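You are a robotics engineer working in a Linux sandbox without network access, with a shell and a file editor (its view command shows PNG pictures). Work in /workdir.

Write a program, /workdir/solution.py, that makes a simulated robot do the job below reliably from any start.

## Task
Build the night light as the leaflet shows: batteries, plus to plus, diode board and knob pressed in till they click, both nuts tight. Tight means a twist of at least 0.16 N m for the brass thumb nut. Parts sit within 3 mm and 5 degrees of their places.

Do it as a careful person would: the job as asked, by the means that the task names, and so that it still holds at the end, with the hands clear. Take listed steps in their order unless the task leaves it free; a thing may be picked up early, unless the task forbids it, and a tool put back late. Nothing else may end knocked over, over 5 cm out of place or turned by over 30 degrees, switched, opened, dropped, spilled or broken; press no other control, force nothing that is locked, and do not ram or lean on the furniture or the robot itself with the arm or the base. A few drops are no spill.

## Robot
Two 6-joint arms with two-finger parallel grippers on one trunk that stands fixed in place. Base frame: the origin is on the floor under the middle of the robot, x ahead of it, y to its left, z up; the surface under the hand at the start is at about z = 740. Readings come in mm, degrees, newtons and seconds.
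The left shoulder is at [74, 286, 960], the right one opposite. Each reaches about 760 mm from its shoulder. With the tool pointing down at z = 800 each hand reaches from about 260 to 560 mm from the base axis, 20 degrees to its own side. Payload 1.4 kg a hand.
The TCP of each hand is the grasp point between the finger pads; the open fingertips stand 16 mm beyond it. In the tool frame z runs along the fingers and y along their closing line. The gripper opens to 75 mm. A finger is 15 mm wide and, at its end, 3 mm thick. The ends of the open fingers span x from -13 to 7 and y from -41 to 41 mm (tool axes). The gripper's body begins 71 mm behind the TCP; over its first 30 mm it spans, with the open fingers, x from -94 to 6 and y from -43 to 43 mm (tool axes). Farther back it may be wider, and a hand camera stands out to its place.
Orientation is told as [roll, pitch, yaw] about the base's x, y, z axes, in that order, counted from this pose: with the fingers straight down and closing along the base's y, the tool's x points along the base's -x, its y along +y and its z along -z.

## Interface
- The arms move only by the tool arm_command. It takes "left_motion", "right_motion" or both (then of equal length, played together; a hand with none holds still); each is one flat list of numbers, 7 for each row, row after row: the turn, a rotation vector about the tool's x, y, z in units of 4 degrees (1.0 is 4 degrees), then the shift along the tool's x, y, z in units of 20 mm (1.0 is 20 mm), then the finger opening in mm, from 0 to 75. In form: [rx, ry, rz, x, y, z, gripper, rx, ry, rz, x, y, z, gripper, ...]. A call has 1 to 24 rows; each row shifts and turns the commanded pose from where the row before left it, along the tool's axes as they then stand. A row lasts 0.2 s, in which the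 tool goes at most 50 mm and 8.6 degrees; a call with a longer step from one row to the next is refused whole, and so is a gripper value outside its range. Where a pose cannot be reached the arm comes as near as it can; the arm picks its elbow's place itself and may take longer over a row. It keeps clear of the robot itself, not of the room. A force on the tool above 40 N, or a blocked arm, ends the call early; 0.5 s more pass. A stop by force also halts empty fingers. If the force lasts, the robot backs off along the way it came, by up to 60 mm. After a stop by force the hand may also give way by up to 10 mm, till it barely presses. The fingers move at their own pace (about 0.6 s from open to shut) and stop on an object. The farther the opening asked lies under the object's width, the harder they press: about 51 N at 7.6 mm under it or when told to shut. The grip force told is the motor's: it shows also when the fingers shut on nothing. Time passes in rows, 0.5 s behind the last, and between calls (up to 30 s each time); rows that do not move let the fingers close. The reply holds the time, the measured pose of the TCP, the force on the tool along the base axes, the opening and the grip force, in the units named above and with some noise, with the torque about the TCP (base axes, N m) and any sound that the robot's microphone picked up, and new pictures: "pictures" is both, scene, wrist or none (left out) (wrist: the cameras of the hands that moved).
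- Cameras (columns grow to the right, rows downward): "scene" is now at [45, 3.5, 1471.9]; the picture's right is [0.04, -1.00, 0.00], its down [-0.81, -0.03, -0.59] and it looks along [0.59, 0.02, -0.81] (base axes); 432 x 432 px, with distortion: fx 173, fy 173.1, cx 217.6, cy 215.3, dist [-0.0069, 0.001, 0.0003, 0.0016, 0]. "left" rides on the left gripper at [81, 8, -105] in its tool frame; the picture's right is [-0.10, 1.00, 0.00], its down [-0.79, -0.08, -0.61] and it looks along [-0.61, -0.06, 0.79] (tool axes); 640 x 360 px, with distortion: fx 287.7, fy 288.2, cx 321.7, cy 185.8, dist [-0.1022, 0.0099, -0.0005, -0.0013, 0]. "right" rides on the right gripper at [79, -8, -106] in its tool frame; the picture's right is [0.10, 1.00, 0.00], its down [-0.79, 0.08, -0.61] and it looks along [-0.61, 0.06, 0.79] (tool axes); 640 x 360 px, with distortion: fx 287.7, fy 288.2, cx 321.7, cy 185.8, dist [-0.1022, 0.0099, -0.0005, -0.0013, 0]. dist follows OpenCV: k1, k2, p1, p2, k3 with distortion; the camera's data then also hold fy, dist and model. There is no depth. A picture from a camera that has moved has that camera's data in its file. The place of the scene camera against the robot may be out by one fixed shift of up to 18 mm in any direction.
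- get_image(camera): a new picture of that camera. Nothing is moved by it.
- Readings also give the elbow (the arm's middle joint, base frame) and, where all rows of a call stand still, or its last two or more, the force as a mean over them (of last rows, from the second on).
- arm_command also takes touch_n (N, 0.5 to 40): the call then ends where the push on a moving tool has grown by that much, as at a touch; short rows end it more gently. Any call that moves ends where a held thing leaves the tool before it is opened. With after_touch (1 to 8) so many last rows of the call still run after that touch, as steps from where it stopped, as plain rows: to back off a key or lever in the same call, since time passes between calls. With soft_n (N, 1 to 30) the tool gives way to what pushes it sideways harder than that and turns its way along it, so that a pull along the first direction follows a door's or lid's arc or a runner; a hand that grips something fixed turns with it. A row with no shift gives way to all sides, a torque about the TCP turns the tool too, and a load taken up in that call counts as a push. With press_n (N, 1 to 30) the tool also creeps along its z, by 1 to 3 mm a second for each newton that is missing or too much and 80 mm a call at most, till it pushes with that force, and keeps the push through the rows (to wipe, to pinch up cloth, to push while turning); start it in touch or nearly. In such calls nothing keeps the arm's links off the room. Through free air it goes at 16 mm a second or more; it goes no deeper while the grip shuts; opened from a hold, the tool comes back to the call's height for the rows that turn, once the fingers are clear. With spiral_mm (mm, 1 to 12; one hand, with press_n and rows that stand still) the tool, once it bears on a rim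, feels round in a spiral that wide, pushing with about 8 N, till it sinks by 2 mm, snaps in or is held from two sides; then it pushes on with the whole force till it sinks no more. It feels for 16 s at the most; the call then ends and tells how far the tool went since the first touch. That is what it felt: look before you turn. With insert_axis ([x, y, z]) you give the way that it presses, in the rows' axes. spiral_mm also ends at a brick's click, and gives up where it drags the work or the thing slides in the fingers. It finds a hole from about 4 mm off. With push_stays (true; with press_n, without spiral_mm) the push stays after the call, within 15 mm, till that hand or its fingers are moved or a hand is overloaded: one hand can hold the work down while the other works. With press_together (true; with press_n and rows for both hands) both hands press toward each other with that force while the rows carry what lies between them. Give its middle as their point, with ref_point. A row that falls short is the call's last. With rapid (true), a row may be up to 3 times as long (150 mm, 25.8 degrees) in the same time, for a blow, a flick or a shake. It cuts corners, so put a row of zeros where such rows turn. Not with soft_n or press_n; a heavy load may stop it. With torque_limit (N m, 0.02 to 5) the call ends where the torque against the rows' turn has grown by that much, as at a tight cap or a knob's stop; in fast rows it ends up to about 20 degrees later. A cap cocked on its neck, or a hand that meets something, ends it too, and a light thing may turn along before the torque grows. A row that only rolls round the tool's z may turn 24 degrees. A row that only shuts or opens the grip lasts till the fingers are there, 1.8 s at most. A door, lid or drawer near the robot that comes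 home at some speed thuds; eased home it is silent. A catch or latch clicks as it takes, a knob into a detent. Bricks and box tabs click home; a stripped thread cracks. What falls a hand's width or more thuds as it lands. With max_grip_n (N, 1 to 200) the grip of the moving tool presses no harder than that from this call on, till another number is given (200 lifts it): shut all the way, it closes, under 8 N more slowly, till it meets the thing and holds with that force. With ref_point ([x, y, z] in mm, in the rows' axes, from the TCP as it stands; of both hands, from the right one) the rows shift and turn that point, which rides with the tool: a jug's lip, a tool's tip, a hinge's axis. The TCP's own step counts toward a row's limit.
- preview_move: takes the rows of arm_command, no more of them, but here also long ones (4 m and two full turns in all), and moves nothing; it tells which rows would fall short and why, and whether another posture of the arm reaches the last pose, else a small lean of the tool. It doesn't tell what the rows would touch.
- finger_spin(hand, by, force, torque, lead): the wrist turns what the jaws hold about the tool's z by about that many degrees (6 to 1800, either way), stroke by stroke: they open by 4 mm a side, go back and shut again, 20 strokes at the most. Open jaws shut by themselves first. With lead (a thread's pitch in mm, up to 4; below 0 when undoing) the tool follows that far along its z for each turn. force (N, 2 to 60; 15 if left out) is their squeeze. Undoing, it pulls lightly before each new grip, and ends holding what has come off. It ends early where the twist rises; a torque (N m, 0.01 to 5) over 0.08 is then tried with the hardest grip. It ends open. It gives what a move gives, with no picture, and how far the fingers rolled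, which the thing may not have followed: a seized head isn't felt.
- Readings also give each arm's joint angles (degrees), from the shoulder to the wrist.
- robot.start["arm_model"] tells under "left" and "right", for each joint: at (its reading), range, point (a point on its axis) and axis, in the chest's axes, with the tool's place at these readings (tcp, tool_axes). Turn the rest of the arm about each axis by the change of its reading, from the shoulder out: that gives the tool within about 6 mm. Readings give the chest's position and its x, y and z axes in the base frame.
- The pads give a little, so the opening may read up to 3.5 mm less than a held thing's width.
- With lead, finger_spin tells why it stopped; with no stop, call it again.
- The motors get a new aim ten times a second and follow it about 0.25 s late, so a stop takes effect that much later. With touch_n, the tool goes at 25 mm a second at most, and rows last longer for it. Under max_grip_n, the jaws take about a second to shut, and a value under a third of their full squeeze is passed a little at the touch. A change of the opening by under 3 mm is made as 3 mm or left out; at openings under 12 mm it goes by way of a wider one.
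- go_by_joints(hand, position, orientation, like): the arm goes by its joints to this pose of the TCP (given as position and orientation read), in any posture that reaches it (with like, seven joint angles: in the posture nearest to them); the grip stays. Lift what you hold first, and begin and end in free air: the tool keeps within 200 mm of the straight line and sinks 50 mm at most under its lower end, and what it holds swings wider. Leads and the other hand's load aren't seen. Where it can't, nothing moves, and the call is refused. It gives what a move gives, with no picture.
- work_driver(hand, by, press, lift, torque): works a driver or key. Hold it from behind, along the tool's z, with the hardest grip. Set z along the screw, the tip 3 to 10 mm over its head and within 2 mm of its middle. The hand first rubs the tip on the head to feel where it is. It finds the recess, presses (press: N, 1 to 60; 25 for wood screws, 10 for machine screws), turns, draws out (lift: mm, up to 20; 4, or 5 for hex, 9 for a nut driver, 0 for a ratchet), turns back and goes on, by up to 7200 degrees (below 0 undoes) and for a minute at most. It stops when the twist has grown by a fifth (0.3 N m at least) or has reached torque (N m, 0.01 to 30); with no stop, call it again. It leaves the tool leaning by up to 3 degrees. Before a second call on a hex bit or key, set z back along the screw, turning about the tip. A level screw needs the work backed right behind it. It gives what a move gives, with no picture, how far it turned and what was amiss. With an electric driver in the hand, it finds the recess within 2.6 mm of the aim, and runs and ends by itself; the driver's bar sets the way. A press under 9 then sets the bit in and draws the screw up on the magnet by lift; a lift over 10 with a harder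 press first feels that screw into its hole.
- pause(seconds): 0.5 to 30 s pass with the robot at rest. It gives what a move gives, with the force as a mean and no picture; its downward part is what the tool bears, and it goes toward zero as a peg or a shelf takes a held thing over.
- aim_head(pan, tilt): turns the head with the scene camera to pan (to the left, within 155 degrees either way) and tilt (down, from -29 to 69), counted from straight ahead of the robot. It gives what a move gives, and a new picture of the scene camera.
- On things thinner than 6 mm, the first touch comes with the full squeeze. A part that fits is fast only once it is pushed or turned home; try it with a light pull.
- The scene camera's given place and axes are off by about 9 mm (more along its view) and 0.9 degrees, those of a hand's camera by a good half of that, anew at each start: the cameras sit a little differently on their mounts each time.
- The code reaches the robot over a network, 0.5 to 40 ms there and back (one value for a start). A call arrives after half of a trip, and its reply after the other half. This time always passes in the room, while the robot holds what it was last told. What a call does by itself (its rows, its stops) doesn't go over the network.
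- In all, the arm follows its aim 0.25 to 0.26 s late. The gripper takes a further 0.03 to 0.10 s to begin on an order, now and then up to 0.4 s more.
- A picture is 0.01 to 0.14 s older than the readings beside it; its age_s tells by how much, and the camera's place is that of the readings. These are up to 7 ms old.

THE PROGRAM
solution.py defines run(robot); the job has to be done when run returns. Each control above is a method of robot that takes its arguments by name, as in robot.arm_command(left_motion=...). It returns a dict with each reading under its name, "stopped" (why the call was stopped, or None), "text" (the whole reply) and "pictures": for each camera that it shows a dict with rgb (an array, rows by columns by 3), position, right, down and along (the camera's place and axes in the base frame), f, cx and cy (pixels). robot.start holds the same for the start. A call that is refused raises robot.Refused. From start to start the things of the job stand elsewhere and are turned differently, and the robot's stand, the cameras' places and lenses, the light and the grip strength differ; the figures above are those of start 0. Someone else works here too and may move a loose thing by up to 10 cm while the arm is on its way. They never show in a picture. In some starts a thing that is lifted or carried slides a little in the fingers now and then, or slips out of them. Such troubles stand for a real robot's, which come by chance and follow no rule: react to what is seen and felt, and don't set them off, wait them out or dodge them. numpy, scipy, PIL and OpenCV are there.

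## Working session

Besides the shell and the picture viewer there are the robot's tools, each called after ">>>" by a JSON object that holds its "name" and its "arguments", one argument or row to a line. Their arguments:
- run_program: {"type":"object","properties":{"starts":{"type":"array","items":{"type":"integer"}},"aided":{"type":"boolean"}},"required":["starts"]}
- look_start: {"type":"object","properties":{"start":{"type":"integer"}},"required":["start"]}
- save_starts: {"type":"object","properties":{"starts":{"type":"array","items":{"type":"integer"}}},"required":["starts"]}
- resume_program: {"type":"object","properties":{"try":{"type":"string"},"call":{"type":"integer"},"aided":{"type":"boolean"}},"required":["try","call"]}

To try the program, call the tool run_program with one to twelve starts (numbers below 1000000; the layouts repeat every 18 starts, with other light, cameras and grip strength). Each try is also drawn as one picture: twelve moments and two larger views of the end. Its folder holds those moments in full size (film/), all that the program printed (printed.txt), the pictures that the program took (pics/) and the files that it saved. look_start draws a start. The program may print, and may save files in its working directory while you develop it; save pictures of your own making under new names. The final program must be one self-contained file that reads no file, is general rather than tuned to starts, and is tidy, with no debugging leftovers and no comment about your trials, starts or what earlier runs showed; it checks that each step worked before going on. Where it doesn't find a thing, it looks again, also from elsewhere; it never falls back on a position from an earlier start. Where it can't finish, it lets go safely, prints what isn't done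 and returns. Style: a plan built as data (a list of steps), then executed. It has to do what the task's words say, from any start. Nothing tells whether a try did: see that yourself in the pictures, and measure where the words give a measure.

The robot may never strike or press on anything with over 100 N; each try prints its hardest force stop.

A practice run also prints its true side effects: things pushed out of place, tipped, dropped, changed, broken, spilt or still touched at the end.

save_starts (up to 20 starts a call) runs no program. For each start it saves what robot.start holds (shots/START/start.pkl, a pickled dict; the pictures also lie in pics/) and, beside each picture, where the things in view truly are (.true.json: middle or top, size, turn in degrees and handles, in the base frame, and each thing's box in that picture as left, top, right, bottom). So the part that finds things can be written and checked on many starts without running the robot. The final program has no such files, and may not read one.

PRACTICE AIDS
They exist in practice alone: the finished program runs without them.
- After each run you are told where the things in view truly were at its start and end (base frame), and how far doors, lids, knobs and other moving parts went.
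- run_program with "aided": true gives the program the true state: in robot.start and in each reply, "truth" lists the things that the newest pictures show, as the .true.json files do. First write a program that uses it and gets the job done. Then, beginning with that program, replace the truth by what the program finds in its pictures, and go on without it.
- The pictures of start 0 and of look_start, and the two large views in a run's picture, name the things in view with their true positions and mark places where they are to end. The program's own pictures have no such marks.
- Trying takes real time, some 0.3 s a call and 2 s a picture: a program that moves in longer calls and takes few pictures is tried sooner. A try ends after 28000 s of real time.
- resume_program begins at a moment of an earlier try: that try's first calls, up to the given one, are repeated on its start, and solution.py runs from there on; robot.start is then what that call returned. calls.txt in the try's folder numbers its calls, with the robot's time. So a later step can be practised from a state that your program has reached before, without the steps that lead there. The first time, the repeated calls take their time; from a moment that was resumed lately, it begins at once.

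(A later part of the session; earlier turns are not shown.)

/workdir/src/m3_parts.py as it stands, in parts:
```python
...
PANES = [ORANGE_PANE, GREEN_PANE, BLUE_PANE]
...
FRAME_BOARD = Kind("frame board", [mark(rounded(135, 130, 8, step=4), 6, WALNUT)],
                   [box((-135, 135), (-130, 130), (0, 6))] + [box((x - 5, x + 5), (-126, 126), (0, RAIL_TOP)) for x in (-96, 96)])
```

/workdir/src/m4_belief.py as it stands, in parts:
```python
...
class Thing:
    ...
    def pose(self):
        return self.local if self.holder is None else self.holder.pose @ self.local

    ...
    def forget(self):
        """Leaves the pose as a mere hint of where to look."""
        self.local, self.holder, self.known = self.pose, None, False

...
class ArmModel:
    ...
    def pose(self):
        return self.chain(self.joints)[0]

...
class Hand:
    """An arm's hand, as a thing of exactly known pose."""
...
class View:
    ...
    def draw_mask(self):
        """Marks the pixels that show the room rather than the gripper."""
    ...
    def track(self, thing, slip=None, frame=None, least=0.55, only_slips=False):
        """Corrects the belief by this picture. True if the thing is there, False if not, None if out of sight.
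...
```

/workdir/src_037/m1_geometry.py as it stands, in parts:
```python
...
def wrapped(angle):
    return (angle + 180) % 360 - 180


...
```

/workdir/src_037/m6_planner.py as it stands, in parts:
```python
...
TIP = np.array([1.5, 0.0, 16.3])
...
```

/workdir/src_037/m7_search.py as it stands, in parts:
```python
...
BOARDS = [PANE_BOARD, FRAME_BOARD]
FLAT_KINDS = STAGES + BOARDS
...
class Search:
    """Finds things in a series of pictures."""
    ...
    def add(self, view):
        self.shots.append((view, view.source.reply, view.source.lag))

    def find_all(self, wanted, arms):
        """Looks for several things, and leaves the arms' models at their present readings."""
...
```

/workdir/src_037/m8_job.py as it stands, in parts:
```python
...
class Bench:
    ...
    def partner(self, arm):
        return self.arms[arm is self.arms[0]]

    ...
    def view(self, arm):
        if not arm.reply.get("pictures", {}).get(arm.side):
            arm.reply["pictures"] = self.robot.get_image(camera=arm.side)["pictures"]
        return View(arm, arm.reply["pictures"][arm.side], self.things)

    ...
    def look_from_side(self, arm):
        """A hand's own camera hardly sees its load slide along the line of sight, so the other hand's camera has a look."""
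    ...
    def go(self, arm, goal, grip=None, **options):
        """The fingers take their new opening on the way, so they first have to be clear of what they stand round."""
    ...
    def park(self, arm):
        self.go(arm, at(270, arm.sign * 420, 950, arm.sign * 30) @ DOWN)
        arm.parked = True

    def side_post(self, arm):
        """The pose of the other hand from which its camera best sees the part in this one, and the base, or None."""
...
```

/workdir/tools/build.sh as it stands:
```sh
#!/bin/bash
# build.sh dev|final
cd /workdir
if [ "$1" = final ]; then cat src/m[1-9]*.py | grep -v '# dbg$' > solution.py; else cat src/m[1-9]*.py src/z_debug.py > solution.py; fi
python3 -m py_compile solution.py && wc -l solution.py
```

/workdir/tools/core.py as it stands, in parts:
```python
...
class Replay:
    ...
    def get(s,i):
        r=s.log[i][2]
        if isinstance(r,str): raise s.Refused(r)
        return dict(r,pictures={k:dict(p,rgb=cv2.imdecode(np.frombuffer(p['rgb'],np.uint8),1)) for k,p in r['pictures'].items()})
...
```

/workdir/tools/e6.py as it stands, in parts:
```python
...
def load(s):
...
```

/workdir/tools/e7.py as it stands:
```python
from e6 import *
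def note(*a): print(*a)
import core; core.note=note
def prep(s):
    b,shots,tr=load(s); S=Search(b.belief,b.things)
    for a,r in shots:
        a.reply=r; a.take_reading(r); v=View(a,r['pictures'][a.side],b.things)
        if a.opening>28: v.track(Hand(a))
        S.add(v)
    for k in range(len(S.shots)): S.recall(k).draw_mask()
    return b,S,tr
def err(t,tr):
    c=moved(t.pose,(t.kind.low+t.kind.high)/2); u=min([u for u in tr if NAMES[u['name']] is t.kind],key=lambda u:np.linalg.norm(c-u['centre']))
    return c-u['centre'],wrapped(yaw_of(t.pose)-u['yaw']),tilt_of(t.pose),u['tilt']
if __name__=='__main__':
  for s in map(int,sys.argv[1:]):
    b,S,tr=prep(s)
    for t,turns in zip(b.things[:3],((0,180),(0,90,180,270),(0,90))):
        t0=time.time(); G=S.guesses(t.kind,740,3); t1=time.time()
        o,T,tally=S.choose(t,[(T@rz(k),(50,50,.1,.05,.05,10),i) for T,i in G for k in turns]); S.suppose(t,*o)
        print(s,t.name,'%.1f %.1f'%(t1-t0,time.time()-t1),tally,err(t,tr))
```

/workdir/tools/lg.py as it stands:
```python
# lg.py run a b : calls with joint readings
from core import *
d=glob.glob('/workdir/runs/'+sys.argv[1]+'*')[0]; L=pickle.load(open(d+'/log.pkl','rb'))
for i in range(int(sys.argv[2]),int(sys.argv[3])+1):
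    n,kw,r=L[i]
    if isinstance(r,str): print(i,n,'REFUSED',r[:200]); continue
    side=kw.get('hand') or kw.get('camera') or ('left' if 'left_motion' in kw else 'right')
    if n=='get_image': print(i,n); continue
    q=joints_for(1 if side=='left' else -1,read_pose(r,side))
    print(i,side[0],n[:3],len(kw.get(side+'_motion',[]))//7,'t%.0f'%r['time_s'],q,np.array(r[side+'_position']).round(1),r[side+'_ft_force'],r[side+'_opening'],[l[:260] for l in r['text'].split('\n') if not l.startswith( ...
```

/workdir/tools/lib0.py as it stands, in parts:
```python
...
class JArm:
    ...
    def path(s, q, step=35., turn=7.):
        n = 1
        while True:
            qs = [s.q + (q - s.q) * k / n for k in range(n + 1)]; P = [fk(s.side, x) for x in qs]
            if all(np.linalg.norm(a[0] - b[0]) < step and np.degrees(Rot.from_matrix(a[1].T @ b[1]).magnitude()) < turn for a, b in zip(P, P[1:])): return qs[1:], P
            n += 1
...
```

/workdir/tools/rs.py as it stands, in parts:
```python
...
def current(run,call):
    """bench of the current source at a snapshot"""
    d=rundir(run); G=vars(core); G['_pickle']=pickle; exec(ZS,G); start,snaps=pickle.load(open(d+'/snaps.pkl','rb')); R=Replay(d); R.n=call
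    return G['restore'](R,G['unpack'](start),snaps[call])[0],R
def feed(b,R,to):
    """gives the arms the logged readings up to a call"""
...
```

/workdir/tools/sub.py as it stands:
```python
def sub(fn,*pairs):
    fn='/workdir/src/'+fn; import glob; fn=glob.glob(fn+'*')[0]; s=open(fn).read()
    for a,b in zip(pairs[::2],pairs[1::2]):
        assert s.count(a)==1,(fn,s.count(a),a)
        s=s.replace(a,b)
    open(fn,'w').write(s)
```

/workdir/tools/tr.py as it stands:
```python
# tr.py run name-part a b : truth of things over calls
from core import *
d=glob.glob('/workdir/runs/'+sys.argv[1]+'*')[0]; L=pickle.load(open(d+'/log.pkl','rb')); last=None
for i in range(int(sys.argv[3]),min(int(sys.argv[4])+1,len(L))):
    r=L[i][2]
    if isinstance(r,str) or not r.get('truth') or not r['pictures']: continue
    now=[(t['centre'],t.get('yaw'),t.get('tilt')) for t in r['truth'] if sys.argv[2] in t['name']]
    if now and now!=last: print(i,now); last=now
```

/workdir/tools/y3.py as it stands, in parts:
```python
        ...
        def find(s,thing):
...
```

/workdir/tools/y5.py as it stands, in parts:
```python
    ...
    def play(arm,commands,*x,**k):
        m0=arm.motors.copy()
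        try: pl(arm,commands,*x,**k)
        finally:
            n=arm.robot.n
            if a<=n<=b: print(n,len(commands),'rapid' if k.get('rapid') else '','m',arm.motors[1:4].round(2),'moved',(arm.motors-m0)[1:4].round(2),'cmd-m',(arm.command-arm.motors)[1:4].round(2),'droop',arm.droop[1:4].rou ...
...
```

View /workdir/view/a.png

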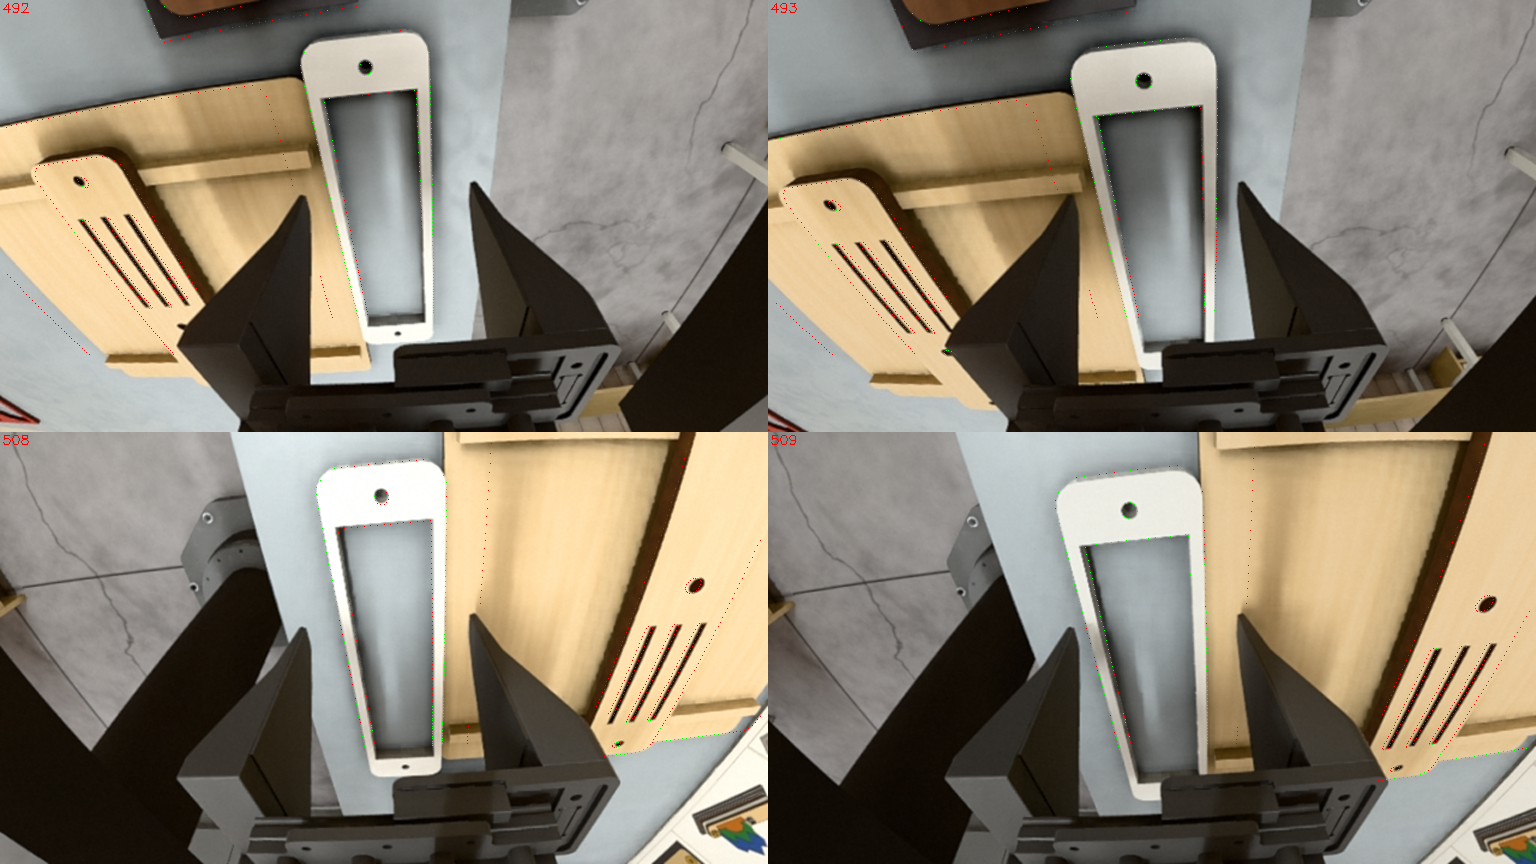

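```bash
cd /workdir; cat > tools/y6.py <<'E'
# y6.py runprefix : found poses of the first survey against the truth
from core import *
import re
for d in sorted(glob.glob('/workdir/runs/'+sys.argv[1]+'*')):
    L=pickle.load(open(d+'/log.pkl','rb')); T=L[0][2].get('truth')
    if not T: continue
    out=[]
    for l in open(d+'/notes.txt').read().split('== ')[1].split('\n'):
        m=re.match(r'  found (.*) (True|False) \[(.*)\] \[(.*)\]',l)
        if m and 'board' in m[1] and 'diode' not in m[1]:
            p=np.array(m[3].split(),float); c=[t for t in T if m[1][:4] in t['name'] and 'parts' in t['name'] or m[1][:4] in t['name'] and 'board' in t['name']]
            t=np.array(m[4].split(),float)
            out.append(f"{m[1]} {(p[:2]-c[0]['centre'][:2]).round(0)} yaw {wrapped(p[5]-c[0]['yaw']):.0f} sh {t[0]/t.sum():.2f}" if c else m[1]+' ?')
    print(d[-11:],out)
E
python3 tools/y6.py 037; python3 tools/tr.py 037_start82 "frame parts" 0 600;  grep "found frame board" runs/037_start82/notes.txt
```

```text
037_start72 ['pane board [1. 1.] yaw 0 sh 0.93', 'frame board [-0.  1.] yaw 0 sh 0.82']
037_start74 ['pane board [1. 0.] yaw 0 sh 0.90', 'frame board [-1. -1.] yaw -179 sh 0.80']
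037_start75 ['pane board [1. 1.] yaw 0 sh 0.94', 'frame board [ 0. -1.] yaw 180 sh 0.78']
037_start76 ['pane board [0. 1.] yaw 0 sh 0.91', 'frame board [1. 1.] yaw -180 sh 0.85']
037_start78 ['pane board [0. 1.] yaw 0 sh 0.91', 'frame board [2. 0.] yaw 180 sh 0.81']
037_start79 ['pane board [0. 0.] yaw 0 sh 0.93', 'frame board [-2.  0.] yaw -0 sh 0.86']
037_start81 ['pane board [0. 0.] yaw -0 sh 0.85', 'frame board [ 1. -0.] yaw 0 sh 0.87']
037_start82 ['pane board [1. 1.] yaw 0 sh 0.90', 'frame board [22. -0.] yaw -0 sh 0.78']
037_start84 ['pane board [0. 0.] yaw 0 sh 0.90', 'frame board [ 1. -0.] yaw -0 sh 0.76']
037_start85 ['pane board [-0.  0.] yaw 0 sh 0.89', 'frame board [ 1. -1.] yaw 180 sh 0.83']
037_start87 ['pane board [0. 0.] yaw 0 sh 0.90', 'frame board [ 0. -1.] yaw 0 sh 0.84']
037_start88 ['pane board [0. 1.] yaw 0 sh 0.86', 'frame board [-1. -1.] yaw 0 sh 0.79']
0 [([516.0, 286.0, 748.0], -89.0, 0)]
482 [([519.0, 286.0, 748.0], -89.0, 0)]
517 [([521.0, 286.0, 748.0], -89.0, 0)]
  found frame board True [537.99 285.8  740.02  -0.08   0.1  -89.22] [1202.  334.]
```

```bash
cd /workdir; awk '/found pane board/{on=1} on{print} /found frame board/{exit}' runs/037_start82/notes.txt | sed 's/  */ /g' | cut -c1-170 | head -60
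```

```text
 found pane board True [ 504.15 -294.27 739.99 -0.03 0. -89.73] [1647. 175.]
 try [528. 288. 740. 0. 0. -92.] -> [537.97 285.8 740.02 -0.08 0.1 -89.23] [1199. 335.]
 try [528. 288. 740. 0. 0. -2.] -> [518.21 283.71 740.02 0.03 0.04 0.93] [1137. 371.]
 try [537.99 285.8 740. 0. 0. -89.23] -> [537.99 285.8 740.02 -0.08 0.1 -89.22] [1202. 334.]
 try [537.99 285.8 740. 0. 0. 0.77] -> [524.1 278.34 739.96 0.03 0.01 0.3 ] [922. 552.]
 try [582. 288. 740. 0. 0. 88.] -> [591.63 286.1 740.01 0.04 -0. 90.55] [752. 667.]
 try [582. 288. 740. 0. 0. 178.] -> [ 598.35 283.7 740.03 -0.05 0.04 -178.8 ] [128. 447.]
 try [591.64 286.1 740. 0. 0. 90.55] -> [591.67 286.09 740.01 0.04 -0. 90.55] [750. 670.]
 try [ 591.64 286.1 740. 0. 0. -179.45] -> [ 596.74 283.43 740.03 -0.04 0.03 -178.97] [210. 518.]
 try [522. 282. 740. 0. 0. -88.] -> [516.98 285.97 740.01 -0.01 0.01 -89.41] [1307. 266.]
 try [522. 282. 740. 0. 0. 2.] -> [519.22 283.21 740.02 0.03 0.03 0.82] [1152. 377.]
 try [516.98 285.97 740. 0. 0. -89.41] -> [516.23 285.46 740.01 -0.01 0.03 -89.43] [1148. 417.]
 try [516.98 285.97 740. 0. 0. 0.59] -> [518.29 284. 740.02 0.03 0.04 0.94] [995. 533.]
 try [450. 288. 740. 0. 0. 88.] -> [450.09 286.24 740.01 0.01 0.01 90.75] [282. 636.]
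 try [450. 288. 740. 0. 0. 178.] -> [ 478.81 283.94 740.02 -0.02 0.01 -179.34] [145. 484.]
 try [594. 288. 740. 0. 0. -88.] -> [591.73 286.08 740.01 0. 0.04 -89.45] [750. 669.]
 try [594. 288. 740. 0. 0. 2.] -> [593.22 284.84 740.08 0.03 0.05 0.78] [688. 718.]
 try [591.73 286.08 740. 0. 0. -89.45] -> [591.68 286.08 740.01 0. 0.04 -89.45] [750. 670.]
 try [591.73 286.08 740. 0. 0. 0.55] -> [596.77 283.4 740.03 0.02 0.03 1.03] [209. 519.]
 try [504. 288. 740. 0. 0. 92.] -> [504.45 285.97 740.01 0.01 0.01 90.7 ] [734. 844.]
 try [ 504. 288. 740. 0. 0. -178.] -> [ 517.75 285.03 740.03 -0.08 0.03 -179.07] [939. 564.]
 try [ 517.76 285.02 740. 0. 0. -179.07] -> [ 519.2 283.68 740.02 -0.05 0.04 -179.16] [985. 541.]
 try [517.76 285.02 740. 0. 0. -89.07] -> [516.32 285.4 740.01 -0.01 0.03 -89.43] [1148. 417.]
 try [ 642. -300. 740. 0. 0. -88.] -> [ 642. -300. 740. 0. 0. -88.] [ 0. 258.]
 try [ 642. -300. 740. 0. 0. 2.] -> [ 642. -300. 740. 0. 0. 2.] [ 0. 340.]
 try [432. 288. 740. 0. -0. 180.] -> [ 426.98 279.99 740. -0.03 0.01 -179.92] [125. 476.]
 try [432. 288. 740. 0. 0. -90.] -> [448.46 287.04 740. -0. 0. -89.38] [143. 466.]
 try [600. 288. 740. 0. -0. 180.] -> [ 595.38 283.84 740.07 -0.1 0.07 -179.15] [685. 729.]
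 try [600. 288. 740. 0. 0. -90.] -> [591.69 285.98 740.01 0. 0.04 -89.46] [752. 672.]
 try [591.69 285.98 740. 0. 0. -89.46] -> [591.68 286.07 740.01 0. 0.04 -89.45] [750. 670.]
 try [591.69 285.98 740. 0. 0. 0.54] -> [596.75 283.42 740.03 0.02 0.03 1.02] [210. 518.]
 try [ 372. -294. 740. 0. 0. -88.] -> [ 373.93 -294.36 740. -0.01 -0.01 -89.77] [ 97. 450.]
 try [ 372. -294. 740. 0. 0. 2.] -> [ 368.32 -299.11 740.01 -0.01 -0. 0.27] [ 84. 445.]
 try [ 642. -282. 740. 0. -0. 180.] -> [ 642. -282. 740. 0. -0. 180.] [ 0. 291.]
 try [ 642. -282. 740. 0. 0. -90.] -> [ 642. -282. 740. 0. 0. -90.] [ 0. 295.]
 try [432. 282. 740. 0. 0. 88.] -> [437.57 286.15 740.01 -0.01 0.01 90.63] [266. 635.]
 try [432. 282. 740. 0. 0. 178.] -> [432. 282. 740. 0. 0. 178.] [ 0. 563.]
 try [ 372. -300. 740. 0. 0. -88.] -> [ 372.17 -296.38 740. 0. 0. -89.78] [ 99. 451.]
 try [ 372. -300. 740. 0. 0. 2.] -> [ 367.38 -300.36 740. -0. 0. 0.17] [ 83. 452.]
 try [ 642. -276. 740. 0. -0. 180.] -> [ 642. -276. 740. 0. -0. 180.] [ 0. 341.]
 try [ 642. -276. 740. 0. 0. -90.] -> [ 642. -276. 740. 0. 0. -90.] [ 0. 229.]
 try [ 366. -294. 740. 0. 0. 0.] -> [ 366. -294. 740. 0. 0. 0.] [ 0. 523.]
 try [ 366. -294. 740. 0. 0. 90.] -> [ 366. -294. 740. 0. 0. 90.] [ 0. 561.]
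 found frame board True [537.99 285.8 740.02 -0.08 0.1 -89.22] [1202. 334.]
```

```bash
cd /workdir; python3 tools/lg.py 037_start88 628 640 | cut -c1-260; python3 - <<'E'
import pickle,glob,re
for d in sorted(glob.glob('/workdir/runs/03[5-7]*')):
    L=pickle.load(open(d+'/log.pkl','rb'))
    for i,(n,kw,r) in enumerate(L):
        if isinstance(r,str): print(d[-11:],i,n,'REFUSED',r[:150])
        else:
            for l in r['text'].split('\n'):
                if 'out of reach' in l or ('stopped' in l and 'torque' not in l): print(d[-11:],i,l[:170])
E
```

```text
628 get_image
629 r arm 5 t1065 [ 49.75  45.36  72.93  59.46  88.32 -40.81] [354.9  11.4 840. ] [-0.7, -2.3, 1.4] 3.2 
630 r arm 2 t1066 [ 49.74  45.41  73.08  59.26  88.32 -40.82] [354.9  11.3 839. ] [0.1, -0.8, 1.6] 3.2 
631 get_image
632 r arm 5 t1068 [ 49.75  44.    71.64  61.83  88.34 -40.9 ] [354.6  10.9 855.7] [-0.4, -0.4, -1.6] 3.2 
633 r go_ 0 t1068 [ 49.74  43.97  71.64  61.86  88.34 -40.91] [354.6  10.8 855.9] [-0.2, -1.1, -2.5] 3.2 
634 l go_ 0 t1070 [-31.19   1.13 108.2   67.98  90.05  -1.09] [267.9 427.  957.4] [-0.4, 0.1, -0.6] 42.4 
635 l arm 17 t1074 [ 21.19   6.91 119.68  52.3   88.33  36.6 ] [285.2 179.4 884.1] [1.5, 0.0, 1.8] 42.4 
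636 r arm 3 t1075 [ 49.63  43.02  74.48  58.8   88.16 -40.47] [354.4  10.5 850.3] [2.1, 3.5, -0.7] 3.2 
637 get_image
638 r arm 2 t1076 [ 49.71  43.11  74.39  58.52  88.03 -40.58] [354.8  12.3 849.9] [-0.8, -0.6, -1.1] 3.2 
639 r arm 2 t1077 [ 49.73  43.05  74.49  58.42  88.09 -40.86] [355.   12.3 849.9] [-1.1, -0.8, -0.7] 3.2 
640 r arm 2 t1078 [ 49.7   43.06  74.46  58.45  88.07 -41.08] [355.3  12.2 850. ] [-1.6, 0.4, -1.1] 3.2 
035_start54 399 stopped in row 3 (left hand): the force on the tool passed its limit at 40 N (the readings are from after the stop); the commanded pose is now the measured one
035_start54 401 stopped (left hand): the arm was blocked; the commanded pose is now the measured one
035_start54 404 stopped in row 3 (left hand): the force on the tool passed its limit at 40 N (the readings are from after the stop); the commanded pose is now the measured one
035_start54 409 stopped (left hand): the arm was blocked; the commanded pose is now the measured one
035_start59 135 stopped in row 4 (right hand): the held thing left the tool; the commanded pose is now the measured one
035_start62 492 left hand out of reach, approached as far as the arm can: row 1 (row 1: the arm can't take that pose from this posture; short by 0.0 mm and 4.0 degrees)
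037_start79 51 stopped in row 15 (left hand): the held thing left the tool; the commanded pose is now the measured one
037_start81 132 stopped in row 5 (right hand): the held thing left the tool; the commanded pose is now the measured one
037_start81 271 stopped in row 5 (left hand): the held thing left the tool; the commanded pose is now the measured one
037_start82 151 stopped in row 3 (right hand): the arm was blocked (hand on something outside); the commanded pose is now the measured one
037_start82 336 stopped in row 3 (right hand): the arm was blocked (hand on something outside); the commanded pose is now the measured one
037_start84 368 right hand out of reach, approached as far as the arm can: row 1 (row 1: the arm can't take that pose from this posture; short by 0.0 mm and 4.0 degrees)
037_start85 166 stopped in row 4 (right hand): the arm was blocked; the commanded pose is now the measured one
037_start87 245 stopped in row 4 (left hand): the held thing left the tool; the commanded pose is now the measured one
037_start87 435 stopped in row 11 (left hand): the held thing left the tool; the commanded pose is now the measured one
037_start88 635 left hand out of reach, approached as far as the arm can: row 16 (row 16: the arm would meet the other arm; short by 5.0 mm and 0.0 degrees)
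037_start88 649 right hand out of reach, approached as far as the arm can: row 3 (row 3: the arm would meet the other arm; short by 4.0 mm and 1.0 degrees)
```

```bash
cd /workdir; python3 - <<'E'
import sys; sys.path.insert(0,'tools')
from sub import sub
sub('m7','''                    yield rested + [(tally * (0.95, 1), *rest) for tally, *rest in sighted if uneven]
''','''                    yield rested + [(tally * (0.95, 1), *rest) for tally, *rest in sighted if uneven or kind in FLAT_KINDS]
''')
sub('m8','''        other, part, tip = self.partner(arm), arm.load, pose(TIP)
        post = self.side_post(arm)
        if post is None:
            return
        self.go(other, post)
        arm.play([arm.command], picture=True)
        own, side = self.view(arm), self.view(other)
''','''        other, post = self.partner(arm), self.side_post(arm)
        if post is not None:
            with contextlib.suppress(Trouble):
                self.go(other, post)
                self.measure_slide(arm)
            self.park(other)

    def measure_slide(self, arm):
        """Works out from the pictures of both hands how far the part in this one has slid between the pads."""
        part, tip = arm.load, pose(TIP)
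        arm.play([arm.command], picture=True)
        own, side = self.view(arm), self.view(self.partner(arm))
''','''            own.track(part, least=0.4)
        self.park(other)
''','''            own.track(part, least=0.4)
''','axis=2).min() > 140:','axis=2).min() > 155:')
sub('m9','''                with contextlib.suppress(Trouble):
                    bench.look_from_side(arm)
''','''                bench.look_from_side(arm)
''')
E
tools/build.sh dev; cat > tools/y7.py <<'E'
# y7.py run call a b names : the current code's search over the logged pictures a..b
from rs import *
run,call,to=sys.argv[1],int(sys.argv[2]),int(sys.argv[3]); b,R=current(run,call)
import core; core.note=lambda *a:('found' in str(a[0])) and print(*a)
s=Search(b.belief,b.things)
while R.n<to:
    a=feed(b,R,R.n+1)
    if R.log[R.n][0]=='arm_command' and R.log[R.n][2]['pictures']:
        v=b.view(a)
        if a.opening>28: v.track(Hand(a)); v.draw_mask()
        s.add(v)
print(len(s.shots)); s.find_all([t for t in b.things if any(n in t.name for n in sys.argv[4:])],b.arms)
E
grep "^==" runs/037_start82/notes.txt | head -2; python3 tools/lg.py 037_start82 30 42 | cut -c1-60; (python3 tools/y7.py 037_start82 0 36 base board white & python3 tools/y7.py 037_start87 391 401 white; wait)
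```

```text
2623 solution.py
== first battery, plus to plus try 0 call 0 t 0
== second battery, plus to plus try 0 call 75 t 148
30 r go_ 0 t58 [-6.13 29.35 74.04 76.87 90.33 83.97] [ 458.2
31 r arm 24 t64 [  6.45  29.31  74.59  75.95  89.62 -82.45] 
32 r arm 1 t64 [  6.48  29.39  74.47  76.    89.61 -83.92] [
33 r go_ 0 t65 [  6.49  29.39  74.46  76.    89.61 -83.91] [
34 r arm 10 t68 [ 36.84  28.29  76.03  75.68  89.5  -53.26] 
35 r go_ 0 t69 [ 36.85  28.26  76.05  75.69  89.5  -53.15] [
36 r arm 12 t72 [27.52 30.83 71.93 77.34 89.98 12.42] [ 378.
37 r go_ 0 t72 [27.51 30.83 71.89 77.39 89.98 13.01] [ 378.4
38 r arm 9 t75 [ 41.17   1.79 109.12  68.35  89.22  21.77] [
39 r go_ 0 t105 [ 41.45   1.44 109.65  68.    89.07  21.95] 
40 r arm 9 t108 [ 27.66  24.36 115.31  28.15 108.33  50.29] 
41 r arm 6 t110 [ 27.5   27.27 117.94  21.79 108.76  49.55] 
42 r arm 5 t111 [ 27.9   29.76 119.1   18.14 108.84  50.37] 
4
  found white frame True [ 509.14  122.95  740.2    -0.48   -0.73 -179.99] [1254.    0.]
15
  found base True [506.13  38.45 743.    -0.01   0.01  24.92] [2408.  294.]
  found pane board True [ 504.26 -294.41  739.99   -0.02    0.    -89.74] [1420.  160.]
  found frame board True [537.91 285.77 740.02  -0.08   0.1  -89.26] [1153.  291.]
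  found white frame True [605.58 286.6  756.01  -0.72  -0.53  90.65] [1903.   12.]
  found diode board True [ 368.16 -450.26  739.97    0.06   -0.15   -3.39] [783.  37.]
```

```bash
cd /workdir; python3 - <<'E'
import sys; sys.path.insert(0,'tools')
from sub import sub
sub('m7','''        for thing in wanted:
            self.find(thing)
''','''        # The frames hide much of their board, so it is looked for again once they are known.
        for thing in wanted + [thing for thing in wanted if thing.kind is FRAME_BOARD]:
            thing.forget()
            self.find(thing)
''','''        taken = [thing for thing in known if kind in FLAT_KINDS or thing not in boards and thing.kind not in PANES]
''','''        taken = [thing for thing in known if (thing.kind in FLAT_KINDS if kind in FLAT_KINDS else thing.kind not in BOARDS + PANES)]
''')
E
(time python3 tools/y7.py 037_start82 0 38 base "e board" frame top & python3 tools/y7.py 037_start84 0 38 base "e board" frame top; wait)
```

```text
16
  found base True [506.13  38.45 743.    -0.01   0.01  24.92] [2408.  294.]
  found pane board True [ 504.19 -294.31  739.99   -0.02    0.01  -89.75] [1646.  175.]
  found frame board True [517.99 286.09 740.02  -0.    -0.01 -89.47] [1197.95  293.  ]
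  found top plate True [515.55 285.62 755.84  -0.21   0.18 -89.48] [2612.  104.]
  found walnut frame True [425.91 284.9  755.91   0.22  -0.17 -89.49] [2935.  390.]
  found white frame True [605.78 286.32 755.94  -0.23  -0.3   90.58] [1906.   11.]
  found diode board True [ 367.66 -450.72  739.9     0.11    0.01   -3.47] [910.  37.]
  found frame board True [516.66 285.64 740.    -0.01   0.03 -89.47] [1293.   62.]
16
  found base True [349.52  75.48 743.     0.02  -0.   172.02] [2479.  281.]
  found pane board True [ 403.79 -194.99  739.99   -0.01   -0.01  -89.95] [1611.  173.]
  found frame board True [413.87 420.82 740.     0.02   0.   -85.45] [1016.  316.]
  found top plate True [413.52 421.31 756.05   0.16  -0.11 -85.4 ] [2595.   30.]
  found walnut frame True [289.58 472.39 751.4   11.57 -10.44 -67.05] [1863.  254.]
  found white frame True [503.41 439.45 755.94   0.39  -0.37 -88.67] [1766.   90.]
  found diode board True [ 303.99 -334.15  744.95    5.6    -3.73   67.43] [770.  20.]
  found frame board True [413.59 421.29 739.99   0.01   0.01 -85.39] [992.  56.]
real	1m9.421s
user	1m9.987s
sys	0m0.919s
```

```bash
cd /workdir; tools/build.sh dev; timeout 200 python3 tools/dry.py 5 2>&1 | tail -4 | cut -c1-300
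```

```text
2625 solution.py
5  | BASE(292,150,-90) l0 | bat l4 | bat l3 | dio r5 | wal l1 | whi l2 | top l2 | nut r2/180 | nut r10> l0/220 | kno l0 | ora r1(t10 l0) | gre r2(t10 l0) | blu r3(t10 l0) 37s
```

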